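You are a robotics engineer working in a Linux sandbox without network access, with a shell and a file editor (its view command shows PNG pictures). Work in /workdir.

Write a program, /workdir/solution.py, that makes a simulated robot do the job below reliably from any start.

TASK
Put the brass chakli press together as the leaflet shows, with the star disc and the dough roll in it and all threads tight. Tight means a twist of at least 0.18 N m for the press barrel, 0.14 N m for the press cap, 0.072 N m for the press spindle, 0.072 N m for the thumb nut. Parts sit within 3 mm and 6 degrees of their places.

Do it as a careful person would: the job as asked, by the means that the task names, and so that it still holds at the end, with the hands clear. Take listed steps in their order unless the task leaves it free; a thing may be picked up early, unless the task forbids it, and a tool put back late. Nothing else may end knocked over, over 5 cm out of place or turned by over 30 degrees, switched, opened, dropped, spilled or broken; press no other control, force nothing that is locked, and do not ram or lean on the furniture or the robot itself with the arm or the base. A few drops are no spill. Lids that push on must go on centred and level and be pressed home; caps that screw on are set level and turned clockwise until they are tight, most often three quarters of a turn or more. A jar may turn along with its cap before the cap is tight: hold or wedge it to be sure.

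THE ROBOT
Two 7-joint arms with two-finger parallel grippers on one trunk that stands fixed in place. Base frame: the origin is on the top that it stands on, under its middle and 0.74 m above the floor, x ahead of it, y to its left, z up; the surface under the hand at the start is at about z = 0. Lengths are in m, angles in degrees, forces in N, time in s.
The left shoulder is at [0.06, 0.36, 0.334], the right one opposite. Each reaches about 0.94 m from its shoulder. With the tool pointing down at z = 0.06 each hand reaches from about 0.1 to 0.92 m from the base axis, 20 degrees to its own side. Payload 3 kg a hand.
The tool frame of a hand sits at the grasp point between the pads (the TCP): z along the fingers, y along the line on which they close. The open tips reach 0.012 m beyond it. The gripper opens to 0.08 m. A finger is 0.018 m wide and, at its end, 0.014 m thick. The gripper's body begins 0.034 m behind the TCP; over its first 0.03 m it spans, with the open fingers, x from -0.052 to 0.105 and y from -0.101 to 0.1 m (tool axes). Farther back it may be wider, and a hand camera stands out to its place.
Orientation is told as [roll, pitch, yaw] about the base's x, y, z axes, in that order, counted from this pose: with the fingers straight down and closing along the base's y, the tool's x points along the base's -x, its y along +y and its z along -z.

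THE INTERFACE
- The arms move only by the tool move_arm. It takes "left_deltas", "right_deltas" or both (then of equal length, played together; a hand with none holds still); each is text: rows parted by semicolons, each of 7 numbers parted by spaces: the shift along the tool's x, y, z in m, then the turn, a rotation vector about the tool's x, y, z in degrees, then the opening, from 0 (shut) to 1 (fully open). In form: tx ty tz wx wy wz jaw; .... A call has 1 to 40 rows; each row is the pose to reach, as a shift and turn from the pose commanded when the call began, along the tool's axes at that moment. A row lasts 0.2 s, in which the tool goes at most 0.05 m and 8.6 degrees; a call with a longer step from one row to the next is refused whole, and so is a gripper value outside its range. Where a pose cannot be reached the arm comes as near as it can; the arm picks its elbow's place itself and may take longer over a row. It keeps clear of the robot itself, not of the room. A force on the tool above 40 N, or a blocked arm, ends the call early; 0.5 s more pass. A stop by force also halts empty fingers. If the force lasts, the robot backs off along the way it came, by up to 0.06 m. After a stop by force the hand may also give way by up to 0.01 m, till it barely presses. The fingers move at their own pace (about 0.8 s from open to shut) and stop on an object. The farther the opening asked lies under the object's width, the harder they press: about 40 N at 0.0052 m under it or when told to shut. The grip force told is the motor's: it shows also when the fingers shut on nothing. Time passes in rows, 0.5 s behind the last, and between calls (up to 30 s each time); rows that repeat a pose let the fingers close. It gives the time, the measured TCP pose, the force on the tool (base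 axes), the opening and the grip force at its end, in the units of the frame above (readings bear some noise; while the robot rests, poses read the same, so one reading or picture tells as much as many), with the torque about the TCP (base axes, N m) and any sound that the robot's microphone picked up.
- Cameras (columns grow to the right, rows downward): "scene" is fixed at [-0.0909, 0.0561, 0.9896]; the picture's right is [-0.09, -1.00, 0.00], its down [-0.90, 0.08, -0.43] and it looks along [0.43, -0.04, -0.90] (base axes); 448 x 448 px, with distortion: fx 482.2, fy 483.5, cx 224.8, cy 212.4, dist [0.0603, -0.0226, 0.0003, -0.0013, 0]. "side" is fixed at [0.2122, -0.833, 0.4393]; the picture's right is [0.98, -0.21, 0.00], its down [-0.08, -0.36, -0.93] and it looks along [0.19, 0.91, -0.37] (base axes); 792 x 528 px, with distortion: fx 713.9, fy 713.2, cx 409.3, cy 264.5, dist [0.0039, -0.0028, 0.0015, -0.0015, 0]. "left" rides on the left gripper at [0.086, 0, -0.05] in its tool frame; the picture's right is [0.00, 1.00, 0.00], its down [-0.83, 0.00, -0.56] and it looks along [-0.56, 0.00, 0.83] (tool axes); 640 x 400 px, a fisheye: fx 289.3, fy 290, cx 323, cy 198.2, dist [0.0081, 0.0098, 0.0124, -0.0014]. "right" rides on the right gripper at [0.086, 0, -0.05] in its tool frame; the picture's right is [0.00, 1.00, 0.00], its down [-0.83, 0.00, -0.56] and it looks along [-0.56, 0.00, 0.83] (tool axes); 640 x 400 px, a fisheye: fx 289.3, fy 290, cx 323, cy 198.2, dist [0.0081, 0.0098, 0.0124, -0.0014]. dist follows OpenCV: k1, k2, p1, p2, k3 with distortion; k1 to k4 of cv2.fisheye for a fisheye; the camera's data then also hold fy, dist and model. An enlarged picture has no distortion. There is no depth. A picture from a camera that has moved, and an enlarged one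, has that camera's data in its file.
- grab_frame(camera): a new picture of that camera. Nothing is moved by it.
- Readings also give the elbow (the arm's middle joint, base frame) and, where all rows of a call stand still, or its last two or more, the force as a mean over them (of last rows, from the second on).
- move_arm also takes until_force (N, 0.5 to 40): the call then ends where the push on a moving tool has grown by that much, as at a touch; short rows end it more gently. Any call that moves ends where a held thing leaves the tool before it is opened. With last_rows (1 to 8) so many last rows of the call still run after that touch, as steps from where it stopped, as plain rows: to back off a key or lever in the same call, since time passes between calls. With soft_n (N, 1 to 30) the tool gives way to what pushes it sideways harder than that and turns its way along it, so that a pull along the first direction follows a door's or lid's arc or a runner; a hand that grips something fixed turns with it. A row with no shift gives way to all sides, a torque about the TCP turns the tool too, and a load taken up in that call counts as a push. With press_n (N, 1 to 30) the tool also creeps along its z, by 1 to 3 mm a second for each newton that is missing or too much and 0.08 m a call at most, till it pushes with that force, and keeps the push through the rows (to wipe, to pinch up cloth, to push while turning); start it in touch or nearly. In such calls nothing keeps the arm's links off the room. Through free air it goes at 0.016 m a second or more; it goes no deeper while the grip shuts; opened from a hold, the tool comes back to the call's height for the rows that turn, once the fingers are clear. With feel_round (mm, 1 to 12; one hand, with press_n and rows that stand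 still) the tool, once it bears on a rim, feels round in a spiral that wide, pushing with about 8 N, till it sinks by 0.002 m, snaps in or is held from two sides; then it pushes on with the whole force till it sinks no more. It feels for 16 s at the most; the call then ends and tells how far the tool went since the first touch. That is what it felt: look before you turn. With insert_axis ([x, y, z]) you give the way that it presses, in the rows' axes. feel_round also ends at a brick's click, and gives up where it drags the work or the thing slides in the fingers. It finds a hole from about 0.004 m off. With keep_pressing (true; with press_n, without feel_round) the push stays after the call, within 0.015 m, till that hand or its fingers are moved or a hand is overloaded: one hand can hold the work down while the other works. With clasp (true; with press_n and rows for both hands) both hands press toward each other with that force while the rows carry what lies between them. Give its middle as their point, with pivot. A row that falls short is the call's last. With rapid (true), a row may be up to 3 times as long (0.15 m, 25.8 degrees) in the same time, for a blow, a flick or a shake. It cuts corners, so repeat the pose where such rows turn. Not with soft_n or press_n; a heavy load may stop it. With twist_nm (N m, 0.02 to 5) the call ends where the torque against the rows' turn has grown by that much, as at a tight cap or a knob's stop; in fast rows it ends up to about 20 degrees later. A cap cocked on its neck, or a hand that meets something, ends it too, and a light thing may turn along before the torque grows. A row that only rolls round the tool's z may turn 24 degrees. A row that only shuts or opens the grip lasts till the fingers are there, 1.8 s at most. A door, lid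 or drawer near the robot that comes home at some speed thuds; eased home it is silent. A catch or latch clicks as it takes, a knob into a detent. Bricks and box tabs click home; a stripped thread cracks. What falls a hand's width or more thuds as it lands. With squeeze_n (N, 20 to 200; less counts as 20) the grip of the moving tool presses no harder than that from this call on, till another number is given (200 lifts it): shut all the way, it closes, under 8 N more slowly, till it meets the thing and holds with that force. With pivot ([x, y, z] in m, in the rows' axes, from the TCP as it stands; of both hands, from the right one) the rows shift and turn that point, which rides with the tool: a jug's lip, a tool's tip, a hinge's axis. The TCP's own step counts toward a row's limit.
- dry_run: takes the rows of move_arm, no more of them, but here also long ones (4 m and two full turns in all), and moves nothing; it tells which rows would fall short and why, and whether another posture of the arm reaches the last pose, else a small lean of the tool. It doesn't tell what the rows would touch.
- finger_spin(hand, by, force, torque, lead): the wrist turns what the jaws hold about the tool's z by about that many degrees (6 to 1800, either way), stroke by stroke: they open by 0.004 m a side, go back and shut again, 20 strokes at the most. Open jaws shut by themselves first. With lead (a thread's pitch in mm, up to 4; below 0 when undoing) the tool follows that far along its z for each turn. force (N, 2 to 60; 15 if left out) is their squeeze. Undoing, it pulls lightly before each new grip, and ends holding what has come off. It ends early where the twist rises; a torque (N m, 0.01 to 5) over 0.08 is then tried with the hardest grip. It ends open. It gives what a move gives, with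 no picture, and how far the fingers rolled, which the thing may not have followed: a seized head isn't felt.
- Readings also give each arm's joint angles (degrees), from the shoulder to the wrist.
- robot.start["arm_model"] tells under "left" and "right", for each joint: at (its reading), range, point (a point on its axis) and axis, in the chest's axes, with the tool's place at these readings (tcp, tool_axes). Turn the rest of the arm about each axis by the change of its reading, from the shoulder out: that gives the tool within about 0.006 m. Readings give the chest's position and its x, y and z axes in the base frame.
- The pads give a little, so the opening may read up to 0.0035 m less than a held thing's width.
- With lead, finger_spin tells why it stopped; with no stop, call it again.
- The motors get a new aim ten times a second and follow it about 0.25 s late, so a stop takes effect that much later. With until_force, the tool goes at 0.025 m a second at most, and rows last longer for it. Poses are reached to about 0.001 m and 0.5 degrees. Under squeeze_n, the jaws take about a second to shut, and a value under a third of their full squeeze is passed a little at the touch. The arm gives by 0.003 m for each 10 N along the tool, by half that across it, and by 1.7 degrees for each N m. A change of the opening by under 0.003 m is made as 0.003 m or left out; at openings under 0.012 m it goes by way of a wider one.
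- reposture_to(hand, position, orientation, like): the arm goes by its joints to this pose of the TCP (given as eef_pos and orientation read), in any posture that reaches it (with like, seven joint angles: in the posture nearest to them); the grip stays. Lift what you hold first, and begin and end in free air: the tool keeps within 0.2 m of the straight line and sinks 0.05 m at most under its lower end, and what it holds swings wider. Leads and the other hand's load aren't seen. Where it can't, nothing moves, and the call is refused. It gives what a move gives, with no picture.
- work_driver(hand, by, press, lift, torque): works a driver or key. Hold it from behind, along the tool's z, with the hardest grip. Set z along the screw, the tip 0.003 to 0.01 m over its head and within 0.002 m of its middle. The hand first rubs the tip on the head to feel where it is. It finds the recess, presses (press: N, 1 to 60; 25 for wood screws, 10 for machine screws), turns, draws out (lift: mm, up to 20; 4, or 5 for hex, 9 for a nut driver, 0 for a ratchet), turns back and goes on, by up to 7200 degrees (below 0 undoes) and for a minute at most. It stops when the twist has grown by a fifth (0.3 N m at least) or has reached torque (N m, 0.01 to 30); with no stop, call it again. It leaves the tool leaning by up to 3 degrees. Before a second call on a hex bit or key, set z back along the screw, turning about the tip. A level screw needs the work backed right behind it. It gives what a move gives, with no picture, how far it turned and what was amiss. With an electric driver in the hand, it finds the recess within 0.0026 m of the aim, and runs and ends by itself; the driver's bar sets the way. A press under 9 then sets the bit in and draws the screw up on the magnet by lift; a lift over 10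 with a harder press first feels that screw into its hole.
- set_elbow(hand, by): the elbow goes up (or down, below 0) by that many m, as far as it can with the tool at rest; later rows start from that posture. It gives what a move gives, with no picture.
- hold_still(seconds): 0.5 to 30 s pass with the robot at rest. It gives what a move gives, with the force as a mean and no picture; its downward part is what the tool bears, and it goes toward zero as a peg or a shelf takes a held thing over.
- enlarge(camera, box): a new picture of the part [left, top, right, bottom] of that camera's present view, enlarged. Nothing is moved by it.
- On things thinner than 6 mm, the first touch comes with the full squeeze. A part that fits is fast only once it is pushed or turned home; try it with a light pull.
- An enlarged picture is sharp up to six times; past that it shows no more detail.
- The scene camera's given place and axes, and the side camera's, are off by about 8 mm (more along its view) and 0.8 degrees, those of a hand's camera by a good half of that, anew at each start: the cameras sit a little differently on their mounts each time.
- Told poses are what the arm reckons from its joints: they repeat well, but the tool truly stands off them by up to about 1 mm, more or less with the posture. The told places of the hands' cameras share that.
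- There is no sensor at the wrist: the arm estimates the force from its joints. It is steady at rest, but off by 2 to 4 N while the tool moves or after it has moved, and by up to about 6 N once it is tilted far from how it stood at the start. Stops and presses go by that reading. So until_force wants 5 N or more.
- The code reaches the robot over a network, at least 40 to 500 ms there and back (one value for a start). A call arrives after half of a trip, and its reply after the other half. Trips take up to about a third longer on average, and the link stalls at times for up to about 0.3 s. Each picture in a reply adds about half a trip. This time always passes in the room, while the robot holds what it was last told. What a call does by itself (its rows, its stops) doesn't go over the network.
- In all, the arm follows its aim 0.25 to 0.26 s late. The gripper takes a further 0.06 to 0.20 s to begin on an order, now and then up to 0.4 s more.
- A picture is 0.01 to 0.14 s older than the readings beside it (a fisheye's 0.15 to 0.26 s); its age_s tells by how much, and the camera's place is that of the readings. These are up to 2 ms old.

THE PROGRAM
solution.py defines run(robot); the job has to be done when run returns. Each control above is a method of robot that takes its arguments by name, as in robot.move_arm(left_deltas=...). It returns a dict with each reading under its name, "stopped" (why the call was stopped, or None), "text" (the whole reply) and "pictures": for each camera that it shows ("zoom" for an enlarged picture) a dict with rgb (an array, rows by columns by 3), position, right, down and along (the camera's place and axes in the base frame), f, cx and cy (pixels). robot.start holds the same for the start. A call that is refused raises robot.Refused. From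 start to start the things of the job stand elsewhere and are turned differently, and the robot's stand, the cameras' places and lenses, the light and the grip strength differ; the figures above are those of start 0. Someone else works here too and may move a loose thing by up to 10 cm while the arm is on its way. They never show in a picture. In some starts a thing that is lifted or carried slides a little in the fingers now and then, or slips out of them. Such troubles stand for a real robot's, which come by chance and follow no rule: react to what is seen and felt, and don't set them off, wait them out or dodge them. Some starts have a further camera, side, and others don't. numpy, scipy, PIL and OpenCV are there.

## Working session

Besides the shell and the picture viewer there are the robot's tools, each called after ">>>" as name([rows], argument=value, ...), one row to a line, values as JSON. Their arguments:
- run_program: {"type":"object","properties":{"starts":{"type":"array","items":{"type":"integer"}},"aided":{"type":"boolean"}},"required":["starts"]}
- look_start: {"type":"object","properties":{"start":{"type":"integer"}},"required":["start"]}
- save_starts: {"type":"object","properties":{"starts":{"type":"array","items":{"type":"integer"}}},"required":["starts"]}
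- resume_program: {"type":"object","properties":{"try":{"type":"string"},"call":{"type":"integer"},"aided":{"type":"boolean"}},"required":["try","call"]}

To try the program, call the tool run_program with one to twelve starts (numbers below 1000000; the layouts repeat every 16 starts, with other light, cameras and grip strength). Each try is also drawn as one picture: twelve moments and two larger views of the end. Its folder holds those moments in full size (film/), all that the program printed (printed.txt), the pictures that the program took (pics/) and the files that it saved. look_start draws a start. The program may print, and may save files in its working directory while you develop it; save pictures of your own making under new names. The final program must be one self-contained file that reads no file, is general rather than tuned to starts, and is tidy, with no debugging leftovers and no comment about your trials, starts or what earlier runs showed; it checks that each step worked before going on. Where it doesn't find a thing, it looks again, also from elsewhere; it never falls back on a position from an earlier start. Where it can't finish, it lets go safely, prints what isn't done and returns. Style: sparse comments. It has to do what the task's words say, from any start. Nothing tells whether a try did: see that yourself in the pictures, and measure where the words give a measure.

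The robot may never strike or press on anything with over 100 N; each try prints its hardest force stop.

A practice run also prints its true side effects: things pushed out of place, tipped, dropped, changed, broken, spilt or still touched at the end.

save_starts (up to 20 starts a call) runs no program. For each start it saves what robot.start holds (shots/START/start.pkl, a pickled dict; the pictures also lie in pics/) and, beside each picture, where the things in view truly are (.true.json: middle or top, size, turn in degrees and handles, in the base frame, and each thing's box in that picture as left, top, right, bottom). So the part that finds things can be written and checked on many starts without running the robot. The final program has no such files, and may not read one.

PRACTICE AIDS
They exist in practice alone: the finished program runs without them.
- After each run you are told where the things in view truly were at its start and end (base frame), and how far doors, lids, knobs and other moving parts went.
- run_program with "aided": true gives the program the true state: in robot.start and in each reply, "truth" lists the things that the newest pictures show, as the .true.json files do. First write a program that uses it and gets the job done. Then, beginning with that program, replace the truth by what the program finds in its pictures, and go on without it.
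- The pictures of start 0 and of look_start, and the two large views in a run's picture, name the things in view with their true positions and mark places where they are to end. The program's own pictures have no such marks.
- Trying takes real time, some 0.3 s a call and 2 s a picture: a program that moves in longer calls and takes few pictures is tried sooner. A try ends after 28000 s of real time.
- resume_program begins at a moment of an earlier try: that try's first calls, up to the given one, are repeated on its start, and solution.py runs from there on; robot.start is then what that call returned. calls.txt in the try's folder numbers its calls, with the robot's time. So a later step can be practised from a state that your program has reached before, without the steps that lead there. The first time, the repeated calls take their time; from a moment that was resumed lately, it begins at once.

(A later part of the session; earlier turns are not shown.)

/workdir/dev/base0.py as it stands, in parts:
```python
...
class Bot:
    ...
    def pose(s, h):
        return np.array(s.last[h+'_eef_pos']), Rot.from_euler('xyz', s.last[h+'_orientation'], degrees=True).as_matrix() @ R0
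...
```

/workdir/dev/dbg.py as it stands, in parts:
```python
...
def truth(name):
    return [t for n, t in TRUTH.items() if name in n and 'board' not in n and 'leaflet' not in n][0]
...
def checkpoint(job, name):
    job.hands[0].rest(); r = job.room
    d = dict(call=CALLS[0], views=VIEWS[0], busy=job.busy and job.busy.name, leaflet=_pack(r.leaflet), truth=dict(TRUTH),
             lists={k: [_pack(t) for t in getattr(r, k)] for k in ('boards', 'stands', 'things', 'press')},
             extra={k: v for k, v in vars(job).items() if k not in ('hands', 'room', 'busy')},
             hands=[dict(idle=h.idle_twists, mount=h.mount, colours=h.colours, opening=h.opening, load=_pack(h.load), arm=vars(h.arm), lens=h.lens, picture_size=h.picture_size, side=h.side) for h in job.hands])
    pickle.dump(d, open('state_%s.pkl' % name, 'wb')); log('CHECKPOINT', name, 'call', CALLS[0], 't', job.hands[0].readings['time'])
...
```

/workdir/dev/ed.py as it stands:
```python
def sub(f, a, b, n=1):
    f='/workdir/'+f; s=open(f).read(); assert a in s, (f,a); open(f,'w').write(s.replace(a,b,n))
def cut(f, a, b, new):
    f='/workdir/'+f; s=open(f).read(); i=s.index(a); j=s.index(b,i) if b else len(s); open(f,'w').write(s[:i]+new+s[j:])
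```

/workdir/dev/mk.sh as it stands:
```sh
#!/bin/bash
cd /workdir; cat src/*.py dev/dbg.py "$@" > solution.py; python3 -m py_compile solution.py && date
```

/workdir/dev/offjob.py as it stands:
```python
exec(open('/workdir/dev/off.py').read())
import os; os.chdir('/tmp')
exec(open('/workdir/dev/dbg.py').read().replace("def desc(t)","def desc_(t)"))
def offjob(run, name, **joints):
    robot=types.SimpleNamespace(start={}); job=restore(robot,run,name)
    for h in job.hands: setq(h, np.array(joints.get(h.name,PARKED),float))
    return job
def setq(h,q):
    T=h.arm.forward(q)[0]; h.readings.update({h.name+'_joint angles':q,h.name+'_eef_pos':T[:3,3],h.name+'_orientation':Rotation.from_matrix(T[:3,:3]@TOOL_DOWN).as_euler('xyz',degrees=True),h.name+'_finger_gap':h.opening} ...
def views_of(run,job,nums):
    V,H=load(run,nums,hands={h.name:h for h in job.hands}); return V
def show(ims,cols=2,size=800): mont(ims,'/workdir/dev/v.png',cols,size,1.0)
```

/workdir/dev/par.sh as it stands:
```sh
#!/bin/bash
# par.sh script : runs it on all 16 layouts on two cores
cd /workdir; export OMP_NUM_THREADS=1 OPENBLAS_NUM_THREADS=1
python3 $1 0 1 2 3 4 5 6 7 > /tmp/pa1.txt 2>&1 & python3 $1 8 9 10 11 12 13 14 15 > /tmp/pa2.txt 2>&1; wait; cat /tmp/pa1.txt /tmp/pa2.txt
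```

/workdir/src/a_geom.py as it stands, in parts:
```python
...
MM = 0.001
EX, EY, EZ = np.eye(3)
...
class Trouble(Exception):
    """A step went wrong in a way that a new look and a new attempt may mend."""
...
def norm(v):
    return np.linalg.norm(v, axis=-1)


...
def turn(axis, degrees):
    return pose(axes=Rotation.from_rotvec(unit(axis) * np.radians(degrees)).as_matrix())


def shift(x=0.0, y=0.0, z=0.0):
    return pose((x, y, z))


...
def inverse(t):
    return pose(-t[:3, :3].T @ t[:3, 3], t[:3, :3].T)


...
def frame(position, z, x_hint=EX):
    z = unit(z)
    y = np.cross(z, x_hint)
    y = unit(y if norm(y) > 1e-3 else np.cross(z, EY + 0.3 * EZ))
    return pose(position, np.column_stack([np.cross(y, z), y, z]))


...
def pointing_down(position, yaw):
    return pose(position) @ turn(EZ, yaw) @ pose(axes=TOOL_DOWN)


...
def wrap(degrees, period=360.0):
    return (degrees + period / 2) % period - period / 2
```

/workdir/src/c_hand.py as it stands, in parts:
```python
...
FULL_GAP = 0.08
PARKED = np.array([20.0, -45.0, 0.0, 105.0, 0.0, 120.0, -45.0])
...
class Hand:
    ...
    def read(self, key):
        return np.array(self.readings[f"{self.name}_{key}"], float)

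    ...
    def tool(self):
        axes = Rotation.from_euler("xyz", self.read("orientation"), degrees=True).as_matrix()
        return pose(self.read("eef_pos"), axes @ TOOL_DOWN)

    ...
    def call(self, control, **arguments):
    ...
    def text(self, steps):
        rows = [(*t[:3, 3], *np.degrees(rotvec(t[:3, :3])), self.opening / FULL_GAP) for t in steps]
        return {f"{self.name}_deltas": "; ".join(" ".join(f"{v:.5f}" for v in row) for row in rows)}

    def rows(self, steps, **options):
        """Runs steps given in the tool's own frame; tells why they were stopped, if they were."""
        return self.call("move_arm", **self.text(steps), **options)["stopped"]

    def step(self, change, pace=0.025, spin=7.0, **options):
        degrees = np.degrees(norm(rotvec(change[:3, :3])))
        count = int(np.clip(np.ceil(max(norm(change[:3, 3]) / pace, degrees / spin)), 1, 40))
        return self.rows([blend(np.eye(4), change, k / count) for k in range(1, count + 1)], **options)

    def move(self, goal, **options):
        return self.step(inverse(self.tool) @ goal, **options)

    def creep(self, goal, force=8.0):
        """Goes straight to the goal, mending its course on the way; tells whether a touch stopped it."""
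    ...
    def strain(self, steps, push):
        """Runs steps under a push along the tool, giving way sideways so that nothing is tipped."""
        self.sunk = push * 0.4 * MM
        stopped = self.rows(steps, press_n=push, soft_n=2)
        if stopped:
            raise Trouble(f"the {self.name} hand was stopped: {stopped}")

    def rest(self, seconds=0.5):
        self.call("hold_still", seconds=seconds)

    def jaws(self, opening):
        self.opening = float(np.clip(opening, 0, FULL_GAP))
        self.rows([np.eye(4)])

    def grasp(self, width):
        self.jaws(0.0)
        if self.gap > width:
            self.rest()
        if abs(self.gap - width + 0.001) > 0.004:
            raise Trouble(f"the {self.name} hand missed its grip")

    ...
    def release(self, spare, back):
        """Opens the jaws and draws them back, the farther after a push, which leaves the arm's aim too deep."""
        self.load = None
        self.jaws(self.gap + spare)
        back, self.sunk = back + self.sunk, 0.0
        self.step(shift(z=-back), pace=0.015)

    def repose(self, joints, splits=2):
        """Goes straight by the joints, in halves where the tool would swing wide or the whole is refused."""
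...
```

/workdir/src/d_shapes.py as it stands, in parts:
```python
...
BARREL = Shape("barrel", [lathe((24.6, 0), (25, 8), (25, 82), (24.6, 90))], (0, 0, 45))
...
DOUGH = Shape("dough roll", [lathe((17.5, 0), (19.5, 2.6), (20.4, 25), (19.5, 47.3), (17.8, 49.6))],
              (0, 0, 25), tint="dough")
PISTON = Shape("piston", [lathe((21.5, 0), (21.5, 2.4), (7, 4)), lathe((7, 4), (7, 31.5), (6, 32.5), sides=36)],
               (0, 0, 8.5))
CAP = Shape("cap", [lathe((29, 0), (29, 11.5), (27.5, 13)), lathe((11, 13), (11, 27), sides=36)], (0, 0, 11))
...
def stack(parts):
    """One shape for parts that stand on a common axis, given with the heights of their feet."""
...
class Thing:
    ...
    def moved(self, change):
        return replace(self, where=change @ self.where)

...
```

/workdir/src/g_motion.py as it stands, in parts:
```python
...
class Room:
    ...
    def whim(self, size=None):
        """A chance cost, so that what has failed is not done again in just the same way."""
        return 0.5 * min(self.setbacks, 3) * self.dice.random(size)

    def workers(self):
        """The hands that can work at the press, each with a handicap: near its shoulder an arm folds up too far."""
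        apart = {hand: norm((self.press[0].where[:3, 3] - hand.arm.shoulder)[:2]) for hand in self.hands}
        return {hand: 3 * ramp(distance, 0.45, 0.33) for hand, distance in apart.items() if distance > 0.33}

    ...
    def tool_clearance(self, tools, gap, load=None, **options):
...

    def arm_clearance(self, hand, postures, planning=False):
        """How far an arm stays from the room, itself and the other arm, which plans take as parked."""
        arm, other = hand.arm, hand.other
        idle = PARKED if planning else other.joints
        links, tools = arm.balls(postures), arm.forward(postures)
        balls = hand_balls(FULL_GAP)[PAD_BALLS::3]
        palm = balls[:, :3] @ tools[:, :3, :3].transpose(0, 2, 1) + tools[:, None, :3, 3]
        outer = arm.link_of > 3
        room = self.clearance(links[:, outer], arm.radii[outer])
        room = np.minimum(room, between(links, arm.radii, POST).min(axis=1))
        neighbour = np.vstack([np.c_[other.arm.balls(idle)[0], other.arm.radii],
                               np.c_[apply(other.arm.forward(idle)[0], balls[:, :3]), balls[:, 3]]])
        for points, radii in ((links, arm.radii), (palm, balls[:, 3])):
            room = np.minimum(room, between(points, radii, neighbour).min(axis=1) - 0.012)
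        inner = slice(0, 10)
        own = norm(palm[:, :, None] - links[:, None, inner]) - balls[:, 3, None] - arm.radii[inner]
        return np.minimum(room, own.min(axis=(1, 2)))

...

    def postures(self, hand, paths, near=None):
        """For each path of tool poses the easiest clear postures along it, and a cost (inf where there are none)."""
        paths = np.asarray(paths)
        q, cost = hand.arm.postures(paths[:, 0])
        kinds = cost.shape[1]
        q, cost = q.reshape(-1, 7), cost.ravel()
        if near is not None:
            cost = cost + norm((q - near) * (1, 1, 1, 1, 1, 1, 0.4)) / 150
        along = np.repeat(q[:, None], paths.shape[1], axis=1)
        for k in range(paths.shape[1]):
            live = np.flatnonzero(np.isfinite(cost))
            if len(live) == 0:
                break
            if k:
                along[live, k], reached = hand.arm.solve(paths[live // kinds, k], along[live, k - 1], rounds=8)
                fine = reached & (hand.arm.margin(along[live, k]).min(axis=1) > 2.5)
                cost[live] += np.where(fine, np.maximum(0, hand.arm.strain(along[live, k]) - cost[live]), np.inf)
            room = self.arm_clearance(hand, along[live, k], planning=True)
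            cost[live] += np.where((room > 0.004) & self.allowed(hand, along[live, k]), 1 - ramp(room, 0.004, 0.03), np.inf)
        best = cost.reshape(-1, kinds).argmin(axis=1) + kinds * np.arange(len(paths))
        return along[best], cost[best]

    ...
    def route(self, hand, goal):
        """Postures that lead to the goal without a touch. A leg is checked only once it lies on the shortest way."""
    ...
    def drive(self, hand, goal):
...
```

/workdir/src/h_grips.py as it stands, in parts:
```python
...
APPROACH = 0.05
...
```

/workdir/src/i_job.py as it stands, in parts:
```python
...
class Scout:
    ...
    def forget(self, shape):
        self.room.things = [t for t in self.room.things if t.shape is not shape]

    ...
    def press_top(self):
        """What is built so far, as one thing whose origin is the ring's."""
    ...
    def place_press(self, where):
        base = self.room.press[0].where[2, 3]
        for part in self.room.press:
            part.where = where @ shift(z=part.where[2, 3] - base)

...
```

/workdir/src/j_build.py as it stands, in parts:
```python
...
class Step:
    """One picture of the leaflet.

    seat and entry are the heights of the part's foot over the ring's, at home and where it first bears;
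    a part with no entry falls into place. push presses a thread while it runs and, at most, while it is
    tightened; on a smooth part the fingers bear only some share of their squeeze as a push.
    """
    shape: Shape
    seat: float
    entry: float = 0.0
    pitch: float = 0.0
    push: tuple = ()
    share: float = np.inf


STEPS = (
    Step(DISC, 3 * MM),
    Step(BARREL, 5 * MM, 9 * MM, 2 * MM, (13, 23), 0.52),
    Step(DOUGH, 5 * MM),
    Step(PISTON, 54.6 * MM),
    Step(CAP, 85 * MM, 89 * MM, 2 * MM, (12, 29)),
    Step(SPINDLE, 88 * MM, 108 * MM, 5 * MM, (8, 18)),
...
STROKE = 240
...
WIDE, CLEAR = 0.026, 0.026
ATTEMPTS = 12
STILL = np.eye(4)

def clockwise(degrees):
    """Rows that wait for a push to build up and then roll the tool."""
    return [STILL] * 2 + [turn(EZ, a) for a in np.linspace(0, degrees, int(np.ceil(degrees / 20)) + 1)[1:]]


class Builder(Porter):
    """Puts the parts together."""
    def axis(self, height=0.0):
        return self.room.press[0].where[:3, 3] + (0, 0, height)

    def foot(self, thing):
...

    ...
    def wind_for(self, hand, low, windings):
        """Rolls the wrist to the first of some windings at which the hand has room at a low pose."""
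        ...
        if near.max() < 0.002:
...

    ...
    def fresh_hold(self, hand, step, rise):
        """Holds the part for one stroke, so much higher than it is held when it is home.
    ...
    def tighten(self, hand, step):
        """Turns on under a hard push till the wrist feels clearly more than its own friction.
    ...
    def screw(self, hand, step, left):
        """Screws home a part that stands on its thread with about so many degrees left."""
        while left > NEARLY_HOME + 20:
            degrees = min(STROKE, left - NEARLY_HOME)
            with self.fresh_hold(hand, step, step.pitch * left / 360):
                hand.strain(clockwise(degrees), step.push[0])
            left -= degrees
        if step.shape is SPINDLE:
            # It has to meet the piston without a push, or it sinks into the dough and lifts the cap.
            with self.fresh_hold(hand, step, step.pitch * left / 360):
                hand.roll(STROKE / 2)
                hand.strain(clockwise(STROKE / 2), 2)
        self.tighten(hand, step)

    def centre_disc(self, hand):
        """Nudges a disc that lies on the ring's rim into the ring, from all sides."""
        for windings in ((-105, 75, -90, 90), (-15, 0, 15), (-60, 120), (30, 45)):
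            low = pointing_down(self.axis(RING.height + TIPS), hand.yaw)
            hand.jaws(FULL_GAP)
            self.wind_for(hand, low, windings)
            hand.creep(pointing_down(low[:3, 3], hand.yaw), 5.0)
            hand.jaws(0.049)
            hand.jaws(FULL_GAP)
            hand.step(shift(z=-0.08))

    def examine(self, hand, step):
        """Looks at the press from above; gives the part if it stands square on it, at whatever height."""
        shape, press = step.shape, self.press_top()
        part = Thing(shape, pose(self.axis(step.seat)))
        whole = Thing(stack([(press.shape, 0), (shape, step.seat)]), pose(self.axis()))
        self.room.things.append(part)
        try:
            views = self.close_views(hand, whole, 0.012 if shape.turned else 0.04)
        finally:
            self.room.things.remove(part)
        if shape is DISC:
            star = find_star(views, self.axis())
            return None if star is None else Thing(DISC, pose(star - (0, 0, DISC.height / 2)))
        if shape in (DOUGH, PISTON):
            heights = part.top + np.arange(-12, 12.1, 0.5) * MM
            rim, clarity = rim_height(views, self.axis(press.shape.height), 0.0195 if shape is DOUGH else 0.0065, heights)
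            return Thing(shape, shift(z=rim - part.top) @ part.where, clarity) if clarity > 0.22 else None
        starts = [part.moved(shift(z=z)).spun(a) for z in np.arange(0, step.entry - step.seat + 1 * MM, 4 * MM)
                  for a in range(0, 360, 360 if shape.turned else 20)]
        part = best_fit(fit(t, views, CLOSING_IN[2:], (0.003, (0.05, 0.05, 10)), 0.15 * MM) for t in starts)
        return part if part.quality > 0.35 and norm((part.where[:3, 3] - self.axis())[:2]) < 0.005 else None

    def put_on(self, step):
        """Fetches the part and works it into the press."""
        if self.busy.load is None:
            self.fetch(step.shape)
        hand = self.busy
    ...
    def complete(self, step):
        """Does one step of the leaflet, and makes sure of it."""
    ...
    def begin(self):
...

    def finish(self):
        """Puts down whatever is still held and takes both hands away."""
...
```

```bash
cd /workdir && cp -r src /tmp/src_056 && python3 - <<'E'
exec(open('dev/ed.py').read())
sub('src/g_motion.py','''    def arm_clearance(self, hand, postures, planning=False):
        """How far an arm stays from the room, itself and the other arm, which plans take as parked."""
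        arm, other = hand.arm, hand.other
        idle = PARKED if planning else other.joints
''','''    def arm_clearance(self, hand, postures, beside=None):
        """How far an arm stays from the room, itself and the other arm, as that stands or in a posture beside it."""
        arm, other = hand.arm, hand.other
        idle = other.joints if beside is None else beside
''')
sub('src/g_motion.py','def postures(self, hand, paths, near=None):','def postures(self, hand, paths, near=None, beside=PARKED):')
sub('src/g_motion.py','self.arm_clearance(hand, along[live, k], planning=True)','self.arm_clearance(hand, along[live, k], beside)')
E
cat > dev/meet.py <<'E'
exec(open('/workdir/dev/offjob.py').read())
RUNS={s:('028' if s<4 else '031')+'_start%d'%s for s in range(16)}
sel=[int(a) for a in sys.argv[1:]] or range(16)
LEVEL=frame((0,0,0),EX,-EZ)
for s in sel:
    job=offjob(RUNS[s],'known'); room=job.room
    for st in STEPS[:5]:
        job.forget(st.shape); room.press.append(Thing(st.shape,pose(job.axis(st.seat))))
    base=room.press[0].where.copy(); out=[]
    for A in room.workers():
        B=A.other
        for h in (0.135,0.18,0.24):
          for dx in (0,0.06):
            job.place_press(base)
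            tools=[[pointing_down(job.axis(0.09),yaw), pointing_down(job.axis(0.09+h)+(dx,0,0),yaw), pointing_down(job.axis(0.09+h)+(dx,0,0),yaw-45)] for yaw in range(0,360,30)]
            qa,ca=room.postures(A,tools); k=ca.argmin()
            job.place_press(shift(dx,0,h)@base)
            cands=[(yaw,sl) for yaw in range(0,360,15) for sl in (0,12)]
            T=np.array([pose(job.axis(0.005))@turn(EZ,yaw)@turn(EY,sl)@LEVEL for yaw,sl in cands])
            near=np.minimum(room.tool_clearance(T,FULL_GAP),room.tool_clearance(T@shift(z=-0.08),FULL_GAP))
            qb,cb=room.postures(B,[[t@shift(z=-0.08),t] for t in T],None,qa[k,1])
            cb=np.where(near>0.003,cb,np.inf); j=cb.argmin()
            out.append('%s h%d+%d:%d/%s c%.1f n%.0f'%(A.name[0],h*1000,dx*1000,np.isfinite(cb).sum(),cands[j],cb[j],near[j]*1000))
            if s==12 and h==0.135: print(np.round(qb[j]), np.round(qa[k]))
    print(s,np.round(base[:2,3]*1000),' | '.join(out),flush=True)
E
dev/par.sh dev/meet.py
```

```text
0 [235.  30.] l h135+0:8/(135, 12) c1.4 n4 | l h135+60:8/(120, 12) c1.4 n4 | l h180+0:9/(135, 0) c1.2 n6 | l h180+60:9/(135, 12) c1.4 n4 | l h240+0:13/(150, 0) c1.2 n6 | l h240+60:9/(135, 12) c1.3 n4 | r h135+0:4/(225, 12) c1.0 n4 | r h135+60:6/(240, 12) c1.4 n4 | r h180+0:8/(210, 12) c0.9 n4 | r h180+60:8/(240, 0) c1.2 n6 | r h240+0:10/(210, 12) c0.8 n4 | r h240+60:7/(240, 0) c1.3 n6
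1 [285. 130.] r h135+0:6/(225, 12) c1.3 n4 | r h135+60:5/(240, 12) c1.1 n4 | r h180+0:9/(225, 0) c0.8 n6 | r h180+60:7/(240, 0) c1.0 n6 | r h240+0:9/(225, 0) c1.0 n6 | r h240+60:7/(240, 0) c1.0 n6
2 [285.  30.] l h135+0:10/(135, 12) c1.3 n4 | l h135+60:9/(120, 12) c1.3 n4 | l h180+0:14/(135, 0) c1.1 n6 | l h180+60:11/(120, 0) c1.3 n6 | l h240+0:14/(150, 0) c1.1 n6 | l h240+60:12/(120, 12) c1.2 n4 | r h135+0:8/(225, 12) c1.2 n4 | r h135+60:7/(240, 0) c1.2 n6 | r h180+0:12/(225, 0) c1.0 n6 | r h180+60:9/(240, 0) c1.2 n6 | r h240+0:13/(225, 0) c1.0 n6 | r h240+60:9/(240, 0) c1.2 n6
3 [285.  30.] l h135+0:8/(135, 12) c1.3 n4 | l h135+60:9/(120, 12) c1.3 n4 | l h180+0:12/(135, 0) c1.1 n6 | l h180+60:11/(120, 0) c1.3 n6 | l h240+0:13/(135, 0) c1.1 n6 | l h240+60:11/(120, 12) c1.2 n4 | r h135+0:7/(225, 12) c1.2 n4 | r h135+60:7/(240, 12) c1.3 n4 | r h180+0:10/(225, 0) c1.0 n6 | r h180+60:9/(240, 0) c1.2 n6 | r h240+0:12/(225, 0) c1.0 n6 | r h240+60:9/(240, 0) c1.2 n6
4 [286.  30.] l h135+0:7/(135, 12) c1.3 n4 | l h135+60:8/(120, 12) c1.3 n4 | l h180+0:12/(135, 12) c1.3 n4 | l h180+60:11/(120, 0) c1.3 n6 | l h240+0:10/(135, 0) c1.1 n6 | l h240+60:12/(120, 12) c1.2 n4 | r h135+0:7/(225, 0) c1.1 n6 | r h135+60:7/(240, 0) c1.2 n4 | r h180+0:10/(225, 0) c1.0 n6 | r h180+60:10/(240, 0) c1.2 n6 | r h240+0:10/(225, 0) c1.0 n6 | r h240+60:9/(240, 0) c1.2 n6
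5 [285.  30.] l h135+0:9/(135, 12) c1.3 n4 | l h135+60:9/(120, 12) c1.3 n4 | l h180+0:12/(135, 0) c1.1 n6 | l h180+60:11/(135, 12) c1.3 n4 | l h240+0:13/(150, 0) c1.1 n6 | l h240+60:12/(120, 12) c1.2 n4 | r h135+0:8/(225, 12) c1.2 n4 | r h135+60:7/(240, 12) c1.3 n4 | r h180+0:10/(225, 0) c1.0 n6 | r h180+60:9/(240, 0) c1.2 n6 | r h240+0:12/(225, 0) c1.0 n6 | r h240+60:9/(240, 0) c1.2 n6
6 [235.  80.] l h135+0:5/(135, 12) c1.2 n4 | l h135+60:6/(105, 12) c2.0 n4 | l h180+0:9/(135, 12) c1.2 n4 | l h180+60:10/(120, 12) c1.4 n4 | l h240+0:12/(150, 12) c1.0 n4 | l h240+60:10/(135, 12) c1.0 n4 | r h135+0:5/(225, 12) c1.1 n4 | r h135+60:3/(240, 12) c1.3 n4 | r h180+0:6/(225, 12) c1.2 n4 | r h180+60:6/(240, 0) c1.2 n6 | r h240+0:9/(210, 12) c1.2 n4 | r h240+60:5/(240, 0) c1.3 n6
7 [285.  30.] l h135+0:7/(135, 12) c1.3 n4 | l h135+60:8/(120, 12) c1.3 n4 | l h180+0:12/(135, 12) c1.3 n4 | l h180+60:11/(120, 0) c1.3 n6 | l h240+0:12/(135, 0) c1.1 n6 | l h240+60:11/(120, 12) c1.2 n4 | r h135+0:7/(240, 12) c1.4 n4 | r h135+60:7/(240, 12) c1.3 n4 | r h180+0:10/(240, 0) c1.3 n6 | r h180+60:9/(240, 0) c1.2 n6 | r h240+0:11/(225, 0) c1.0 n6 | r h240+60:9/(240, 0) c1.2 n6
8 [235. -20.] l h135+0:5/(135, 12) c1.1 n4 | l h135+60:6/(120, 12) c1.3 n4 | l h180+0:6/(135, 12) c1.1 n4 | l h180+60:6/(120, 0) c1.3 n6 | l h240+0:10/(150, 12) c0.8 n4 | l h240+60:6/(135, 0) c1.3 n6 | r h135+0:5/(225, 12) c1.1 n4 | r h135+60:6/(240, 12) c1.5 n4 | r h180+0:7/(210, 12) c1.0 n4 | r h180+60:9/(240, 0) c1.4 n6 | r h240+0:12/(210, 12) c1.0 n4 | r h240+60:8/(225, 12) c1.4 n4
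9 [285.  30.] l h135+0:8/(135, 12) c1.3 n4 | l h135+60:9/(120, 12) c1.3 n4 | l h180+0:12/(135, 0) c1.2 n6 | l h180+60:11/(120, 0) c1.3 n6 | l h240+0:14/(135, 0) c1.1 n6 | l h240+60:12/(120, 12) c1.2 n4 | r h135+0:6/(225, 12) c1.2 n4 | r h135+60:7/(240, 12) c1.3 n4 | r h180+0:10/(225, 0) c1.0 n6 | r h180+60:9/(240, 0) c1.2 n6 | r h240+0:13/(225, 0) c1.0 n6 | r h240+60:9/(240, 0) c1.2 n6
10 [285. -20.] l h135+0:8/(135, 12) c1.2 n4 | l h135+60:8/(120, 0) c1.2 n6 | l h180+0:11/(135, 0) c1.0 n6 | l h180+60:9/(120, 0) c1.2 n6 | l h240+0:12/(150, 0) c0.9 n6 | l h240+60:10/(120, 12) c1.2 n4 | r h135+0:10/(225, 12) c1.3 n4 | r h135+60:9/(240, 12) c1.3 n4 | r h180+0:14/(225, 0) c1.1 n6 | r h180+60:11/(225, 12) c1.2 n4 | r h240+0:12/(210, 0) c0.9 n6 | r h240+60:11/(225, 0) c1.2 n6
11 [235. -20.] l h135+0:6/(135, 12) c1.1 n4 | l h135+60:4/(120, 12) c1.3 n4 | l h180+0:8/(135, 12) c1.1 n4 | l h180+60:6/(120, 0) c1.3 n6 | l h240+0:10/(165, 12) c0.8 n4 | l h240+60:6/(120, 0) c1.3 n6 | r h135+0:7/(225, 12) c1.1 n4 | r h135+60:7/(240, 0) c1.4 n6 | r h180+0:9/(210, 12) c1.0 n4 | r h180+60:10/(225, 12) c1.3 n4 | r h240+0:12/(210, 0) c1.0 n6 | r h240+60:8/(225, 0) c1.2 n6
[[   5.   23.   20.  134.   62.   81. -155.]
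 [  11.   25.   25.  137.   71.   74. -157.]] [[  34.    7.   20.  156.   -8.   18.  -59.]
 [  26.  -19.   30.  154.   14.   43.  -74.]
 [  33.  -17.   23.  154.   10.   43. -117.]]
[[   0.   22.   20.  137.   73.   76. -156.]
 [   6.   25.   25.  137.   81.   69. -158.]] [[  34.    7.   20.  156.   -8.   18.  -59.]
 [  20.  -11.   29.  147.    8.   43.  -77.]
 [  25.  -11.   24.  147.    7.   43. -121.]]
[[  -2.   21.   19.  138.   56.   84. -157.]
 [   3.   21.   25.  143.   65.   76. -160.]] [[ 43.  13.  16. 146. -10.  21. -53.]
 [ 34.  -8.  27. 144.   5.  43. -64.]
 [ 30.  -8.  30. 144.   6.  43. -19.]]
[[  -9.   31.   18.  135.   65.   88. -162.]
 [  -4.   30.   24.  139.   75.   82. -164.]] [[ 43.  13.  16. 146. -10.  21. -53.]
 [ 29.  -2.  25. 138.   1.  44. -67.]
 [ 28.  -2.  26. 138.   1.  44. -22.]]
12 [285.  31.] l h135+0:10/(135, 12) c1.3 n4 | l h135+60:9/(120, 12) c1.3 n4 | l h180+0:14/(135, 0) c1.1 n6 | l h180+60:11/(135, 12) c1.3 n4 | l h240+0:14/(150, 0) c0.9 n6 | l h240+60:13/(120, 12) c1.2 n4 | r h135+0:9/(225, 12) c1.2 n4 | r h135+60:8/(240, 0) c1.1 n6 | r h180+0:12/(225, 0) c1.0 n6 | r h180+60:9/(240, 0) c1.2 n6 | r h240+0:13/(210, 0) c0.9 n6 | r h240+60:10/(225, 0) c1.1 n6
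13 [285.  30.] l h135+0:9/(135, 12) c1.3 n4 | l h135+60:8/(120, 12) c1.3 n4 | l h180+0:12/(135, 0) c1.1 n6 | l h180+60:11/(135, 12) c1.3 n4 | l h240+0:14/(150, 0) c1.1 n6 | l h240+60:12/(120, 12) c1.2 n4 | r h135+0:7/(225, 12) c1.2 n4 | r h135+60:7/(240, 12) c1.3 n4 | r h180+0:10/(240, 0) c1.3 n6 | r h180+60:9/(240, 0) c1.2 n6 | r h240+0:13/(225, 0) c1.0 n6 | r h240+60:8/(240, 0) c1.2 n6
14 [286. -70.] l h135+0:5/(120, 0) c1.2 n6 | l h135+60:6/(120, 12) c1.1 n4 | l h180+0:8/(120, 0) c1.2 n6 | l h180+60:6/(120, 12) c1.1 n4 | l h240+0:10/(135, 0) c0.9 n6 | l h240+60:7/(120, 12) c1.1 n4 | r h135+0:11/(225, 12) c1.1 n4 | r h135+60:9/(240, 12) c1.3 n4 | r h180+0:12/(210, 12) c1.0 n4 | r h180+60:12/(225, 12) c1.1 n4 | r h240+0:14/(210, 12) c1.0 n4 | r h240+60:13/(225, 12) c0.9 n4
15 [285.  30.] l h135+0:6/(135, 12) c1.3 n4 | l h135+60:7/(120, 12) c1.3 n4 | l h180+0:10/(135, 0) c1.2 n6 | l h180+60:11/(120, 0) c1.3 n6 | l h240+0:9/(135, 0) c1.1 n6 | l h240+60:11/(120, 12) c1.2 n4 | r h135+0:6/(240, 12) c1.4 n4 | r h135+60:6/(240, 12) c1.3 n4 | r h180+0:7/(240, 0) c1.3 n6 | r h180+60:8/(240, 12) c1.2 n4 | r h240+0:8/(225, 0) c1.0 n6 | r h240+60:8/(240, 0) c1.2 n6
```

```bash
cd /workdir && python3 - <<'E'
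exec(open('dev/ed.py').read())
f='src/j_build.py'
sub(f,'''    a part with no entry falls into place. push presses a thread while it runs and, at most, while it is
    tightened; on a smooth part the fingers bear only some share of their squeeze as a push.
''','''    a part with no entry falls into place. push presses a thread while it runs and, at most, while it is
    tightened on the table; on a smooth part the fingers bear only some share of their squeeze as a push.
''')
sub(f,"Step(BARREL, 5 * MM, 9 * MM, 2 * MM, (13, 23), 0.52),","Step(BARREL, 5 * MM, 9 * MM, 2 * MM, (13,)),")
sub(f,"Step(CAP, 85 * MM, 89 * MM, 2 * MM, (12, 29)),","Step(CAP, 85 * MM, 89 * MM, 2 * MM, (12,)),")
sub(f,"ATTEMPTS = 12\n","RIM, RAISE, LOCKING_TWIST = 0.058, 0.16, 0.3\nLEVEL = frame((0, 0, 0), EX, -EZ)\nATTEMPTS = 12\n")
sub(f,'''                hand.strain(clockwise(STROKE / 2), 2)
        self.tighten(hand, step)
''','''                hand.strain(clockwise(STROKE / 2), 2)
        if len(step.push) > 1:
            return self.tighten(hand, step)
        with self.fresh_hold(hand, step, 0.0):
            hand.strain(clockwise(STROKE), step.push[0])

    def ways_to_ring(self, helper, beside):
        """Two postures by which a hand comes level to the raised ring, with its camera below."""
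        tools = np.array([pose(self.axis(5 * MM)) @ turn(EZ, yaw) @ turn(EY, dip) @ LEVEL
                          for yaw in range(0, 360, 15) for dip in (0, 6)])
        paths = np.stack([tools @ shift(z=-0.08), tools], axis=1)
        near = self.room.tool_clearance(paths.reshape(-1, 4, 4), FULL_GAP).reshape(-1, 2).min(axis=1)
        postures, costs = self.room.postures(helper, paths, beside=beside)
        costs = np.where(near > 0.003, costs + self.room.whim(len(costs)), np.inf)
        if not np.isfinite(costs.min()):
            raise Trouble(f"the {helper.name} hand cannot get to the ring")
        return postures[costs.argmin()]

    @contextlib.contextmanager
    def raised(self, hand):
        """Holds the closed press up by the cap's rim, and stands it on its place again whatever happens."""
        stand, low = self.room.press[0].where.copy(), hand.tool
        try:
            hand.grasp(RIM)
            hand.load = self.press_top().moved(inverse(hand.tool))
            hand.move(shift(z=0.012) @ low, pace=0.006)
            hand.move(shift(z=RAISE) @ low, pace=0.015)
            self.place_press(shift(z=RAISE) @ stand)
            yield
        finally:
            self.place_press(stand)
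            if hand.load is not None:
                hand.load = None
                hand.move(pointing_down(low[:3, 3] + (0, 0, 0.02), hand.yaw), pace=0.015)
                hand.creep(pointing_down(low[:3, 3], hand.yaw))
            hand.release(FULL_GAP, APPROACH)

    @contextlib.contextmanager
    def ring_held(self, helper):
        before, at_ring = self.ways_to_ring(helper, helper.other.joints)
        helper.jaws(FULL_GAP)
        self.room.drive(helper, before)
        try:
            helper.repose(at_ring)
            helper.grasp(RIM)
            yield
        finally:
            helper.release(FULL_GAP, 0.08)

    def wring(self, hand):
        if not hand.rows([turn(EZ, a) for a in range(3, 121, 3)], twist_nm=LOCKING_TWIST):
            raise Trouble("the barrel and the cap are not tight yet")

    def lock(self, hand):
        """Tightens barrel and cap together against the other hand; on the table the ring would slip round first."""
        hand.jaws(FULL_GAP)
        low = self.axis(self.foot(self.room.press[-1]) + 5 * MM)
        self.wind_for(hand, pointing_down(low, hand.yaw), (-60, -30, -90, -115))
        if hand.creep(pointing_down(low + (0, 0, 0.04), hand.yaw)) or hand.creep(pointing_down(low, hand.yaw)):
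            raise Trouble("the hand met something on its way to the cap")
        with self.raised(hand), self.ring_held(hand.other):
            self.wring(hand)
''')
E
cat > dev/x_lock.py <<'E'
_set_on = Builder.set_on
REF = {}
def angles():
    r, b, c = (truth(n)['yaw'] for n in ('press ring', 'press barrel', 'press cap'))
    return (r - b) % 360, (b - c) % 360
def set_on(self, hand, step):
    REF[step.shape.name] = angles()[step.shape is CAP]; return _set_on(self, hand, step)
Builder.set_on = set_on
def theta(h):
    h.call('grab_frame', camera='scene'); h.call('grab_frame', camera=h.name)
    a = angles(); return '%d/%d' % (wrap(a[0] - REF['barrel']), wrap(a[1] - REF['cap']))
N = int(''.join(c for c in os.getcwd().split('start')[-1] if c.isdigit()) or 0)
_wring = Builder.wring
def wring(self, h):
    o = h.other
    def st(): return '%.2f,%.2f' % (-h.roll_torque, o.read('wrist_torque')[2])
    h.rest(); y = h.yaw; print('G %.0f %.0f F' % (h.read('grip_force'), o.read('grip_force')), h.read('contact_force'), o.read('contact_force'), 'before', theta(h), st())
    if N % 3 == 0: h.rows([STILL], squeeze_n=20)
    _wring(self, h); print('stop at %.0f' % wrap(y - h.yaw), theta(h), st())
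    out = []
    for k in range(16):
        r = h.call('move_arm', **h.text([turn(EZ, a) for a in (1.5, 3)]))
        out.append('%.0f:%s%s%s' % (wrap(y - h.yaw), st(), ' [%s]' % theta(h) if k % 2 else '', ' ' + str(r.get('sound')) if r.get('sound') else ''))
    print(' '.join(out))
Builder.wring = wring
def run(robot):
    b = Builder(robot); b.begin()
    for k in (0, 1): b.complete(STEPS[k])
    b.room.press += [Thing(DOUGH, pose(b.axis(0.005))), Thing(PISTON, pose(b.axis(0.0546)))]
    b.forget = lambda shape: Builder.forget(b, shape)
    b.complete(STEPS[4]); checkpoint(b, 'cap')
    b.lock(b.busy); print('end', theta(b.busy)); b.finish()
E
dev/mk.sh dev/x_lock.py; grep -h "sound" runs/0[45]*/log.txt | head -3 | cut -c1-400; sed -n 25,40p src/j_build.py
```

```text
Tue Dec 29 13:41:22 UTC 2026
    Step(PISTON, 54.6 * MM),
    Step(CAP, 85 * MM, 89 * MM, 2 * MM, (12,)),
    Step(SPINDLE, 88 * MM, 108 * MM, 5 * MM, (8, 18)),
    Step(CRANK, 170 * MM, 182 * MM),
    Step(NUT, 182.6 * MM, 188.6 * MM, 1 * MM, (6, 15), 0.46),
)
STROKE = 240
NEARLY_HOME = 50
TIPS = 12.7 * MM
WIDE, CLEAR = 0.026, 0.026
RIM, RAISE, LOCKING_TWIST = 0.058, 0.16, 0.3
LEVEL = frame((0, 0, 0), EX, -EZ)
ATTEMPTS = 12
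STILL = np.eye(4)
```

```bash
cd /workdir && python3 - <<'E'
exec(open('dev/ed.py').read())
f='src/j_build.py'
sub(f,'''        self.room.drive(helper, before)
        try:
            helper.repose(at_ring)
            helper.grasp(RIM)
            yield
        finally:
            helper.release(FULL_GAP, 0.08)
''','''        try:
            self.room.drive(helper, before)
            helper.repose(at_ring)
            helper.grasp(RIM)
            yield
        finally:
            if norm(helper.tool[:3, 3] - self.axis()) < 0.07:
                helper.jaws(FULL_GAP)
                helper.repose(before)
            self.room.drive(helper, PARKED)
''')
sub('dev/x_lock.py',"' ' + str(r.get('sound')) if r.get('sound') else ''","' CRACK' if 'crack' in r['text'] else ''")
E
cat > dev/meet.py <<'E'
exec(open('/workdir/dev/offjob.py').read())
RUNS={s:('028' if s<4 else '031')+'_start%d'%s for s in range(16)}
sel=[int(a) for a in sys.argv[1:]] or range(16)
for s in sel:
    job=offjob(RUNS[s],'known'); room=job.room
    for st in STEPS[:5]:
        job.forget(st.shape); room.press.append(Thing(st.shape,pose(job.axis(st.seat))))
    base=room.press[0].where.copy(); out=[]
    for A in room.workers():
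        B=A.other; setq(B,PARKED); job.place_press(base)
        tools=[[pointing_down(job.axis(0.09),yaw), pointing_down(job.axis(0.09+RAISE),yaw)] for yaw in range(0,360,15)]
        qa,ca=room.postures(A,tools); w=(qa[:,0,6]+45)*A.arm.roll_sign; k=(ca+np.abs(w+60)/10).argmin()
        setq(A,qa[k,1]); job.place_press(shift(z=RAISE)@base); t0=time.process_time()
        try:
            q=job.ways_to_ring(B,A.joints); r=room.route(B,q[0]); setq(B,q[0]); r2=room.route(B,PARKED)
            roll=[np.round(1000*(setq(A,np.append(qa[k,1,:6],qa[k,1,6]+a*A.arm.roll_sign)) or room.arm_clearance(B,q[1:])[0])) for a in (0,60,120)]
            out.append('%s %s legs %d %d clear %s %.1fs'%(A.name,np.round(q[1]),len(r),len(r2),roll,time.process_time()-t0))
        except Trouble as e: out.append(A.name+' !!! '+str(e))
        setq(A,PARKED)
    print(s,' | '.join(out).replace('np.float64',''),flush=True)
E
dev/par.sh dev/meet.py; dev/mk.sh dev/x_lock.py
```

```text
0 left [  11.   20.   27.  144.   77.   79. -161.] legs 1 1 clear [(62.0), (40.0), (36.0)] 0.3s | right [  11.   16.   19.  150.   72.   84. -164.] legs 1 1 clear [(47.0), (32.0), (57.0)] 0.3s
1 right [  -2.   16.   14.  147.   55.   90. -164.] legs 1 1 clear [(47.0), (25.0), (49.0)] 0.2s
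2 left [   9.   24.   25.  137.   72.   80. -157.] legs 1 1 clear [(62.0), (40.0), (36.0)] 0.3s | right [   5.   20.   22.  142.   67.   84. -160.] legs 1 1 clear [(38.0), (36.0), (62.0)] 0.3s
3 left [   9.   24.   25.  137.   72.   80. -157.] legs 1 1 clear [(52.0), (40.0), (36.0)] 0.3s | right [   5.   20.   22.  142.   67.   84. -160.] legs 1 1 clear [(38.0), (36.0), (62.0)] 0.3s
4 left [   9.   24.   25.  137.   72.   80. -157.] legs 1 1 clear [(62.0), (40.0), (36.0)] 0.3s | right [   5.   20.   22.  142.   67.   84. -160.] legs 1 1 clear [(36.0), (36.0), (36.0)] 0.3s
5 left [   9.   24.   25.  137.   72.   80. -157.] legs 1 1 clear [(62.0), (40.0), (36.0)] 0.2s | right [   5.   20.   22.  142.   67.   84. -160.] legs 1 1 clear [(38.0), (36.0), (58.0)] 0.2s
6 left [  14.   24.   30.  138.   80.   75. -158.] legs 1 1 clear [(61.0), (40.0), (36.0)] 0.2s | right [   7.   13.   16.  153.   65.   86. -166.] legs 1 1 clear [(47.0), (30.0), (57.0)] 0.2s
7 left [   9.   24.   25.  137.   72.   80. -157.] legs 1 1 clear [(62.0), (40.0), (36.0)] 0.3s | right [   8.   15.   17.  151.   83.   81. -164.] legs 1 1 clear [(35.0), (43.0), (59.0)] 0.3s
8 left [  11.   16.   21.  149.   73.   83. -163.] legs 1 1 clear [(59.0), (33.0), (43.0)] 0.3s | right [  14.   19.   23.  145.   77.   80. -161.] legs 1 1 clear [(38.0), (36.0), (62.0)] 0.3s
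9 left [   9.   24.   25.  137.   72.   80. -157.] legs 1 1 clear [(62.0), (40.0), (36.0)] 0.3s | right [   5.   20.   22.  142.   67.   84. -160.] legs 1 1 clear [(38.0), (36.0), (62.0)] 0.3s
10 left [   5.   21.   22.  141.   68.   83. -159.] legs 1 1 clear [(62.0), (39.0), (36.0)] 0.2s | right [   8.   23.   25.  138.   71.   81. -158.] legs 1 1 clear [(38.0), (36.0), (62.0)] 0.2s
11 left [  11.   16.   21.  149.   73.   83. -163.] legs 1 1 clear [(59.0), (33.0), (43.0)] 0.3s | right [  14.   19.   23.  145.   77.   80. -161.] legs 1 1 clear [(38.0), (36.0), (62.0)] 0.3s
12 left [   9.   24.   25.  137.   72.   80. -157.] legs 1 1 clear [(62.0), (40.0), (36.0)] 0.3s | right [   5.   20.   22.  142.   67.   84. -160.] legs 1 1 clear [(47.0), (31.0), (57.0)] 0.3s
13 left [   9.   24.   25.  137.   72.   80. -157.] legs 1 1 clear [(62.0), (40.0), (36.0)] 0.3s | right [   1.   21.   25.  142.   66.   83. -159.] legs 1 1 clear [(38.0), (36.0), (62.0)] 0.3s
<sys>:0: UserWarning: Gimbal lock detected. Setting third angle to zero since it is not possible to uniquely determine all angles.
14 left [   0.   18.   17.  151.   76.   88. -168.] legs 1 1 clear [(49.0), (49.0), (47.0)] 0.3s | right [   7.   28.   32.  133.   73.   75. -155.] legs 1 1 clear [(38.0), (36.0), (62.0)] 0.3s
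15 left [   9.   24.   25.  137.   72.   80. -157.] legs 1 1 clear [(45.0), (40.0), (36.0)] 0.3s | right [   8.   15.   17.  151.   83.   81. -164.] legs 1 1 clear [(35.0), (43.0), (59.0)] 0.3s
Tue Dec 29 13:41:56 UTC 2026
```

```bash
cd /workdir && python3 - <<'E'
exec(open('dev/ed.py').read())
f='src/j_build.py'
sub(f,'''        tools = np.array([pose(self.axis(5 * MM)) @ turn(EZ, yaw) @ turn(EY, dip) @ LEVEL
                          for yaw in range(0, 360, 15) for dip in (0, 6)])
''','''        tools = np.array([pose(self.axis(5 * MM)) @ turn(EZ, yaw) @ FROM_THE_SIDE for yaw in range(0, 360, 10)])
''')
sub(f,"LEVEL = frame((0, 0, 0), EX, -EZ)","FROM_THE_SIDE = frame((0, 0, 0), (1, 0, -0.1), -EZ)")
sub(f,"comes level to the raised ring, with its camera below","comes to the raised ring from the side, with its camera below")
E
dev/par.sh dev/meet.py | cut -c1-100 | grep -c legs; dev/mk.sh dev/x_lock.py
```

```text
16
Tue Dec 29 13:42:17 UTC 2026
```

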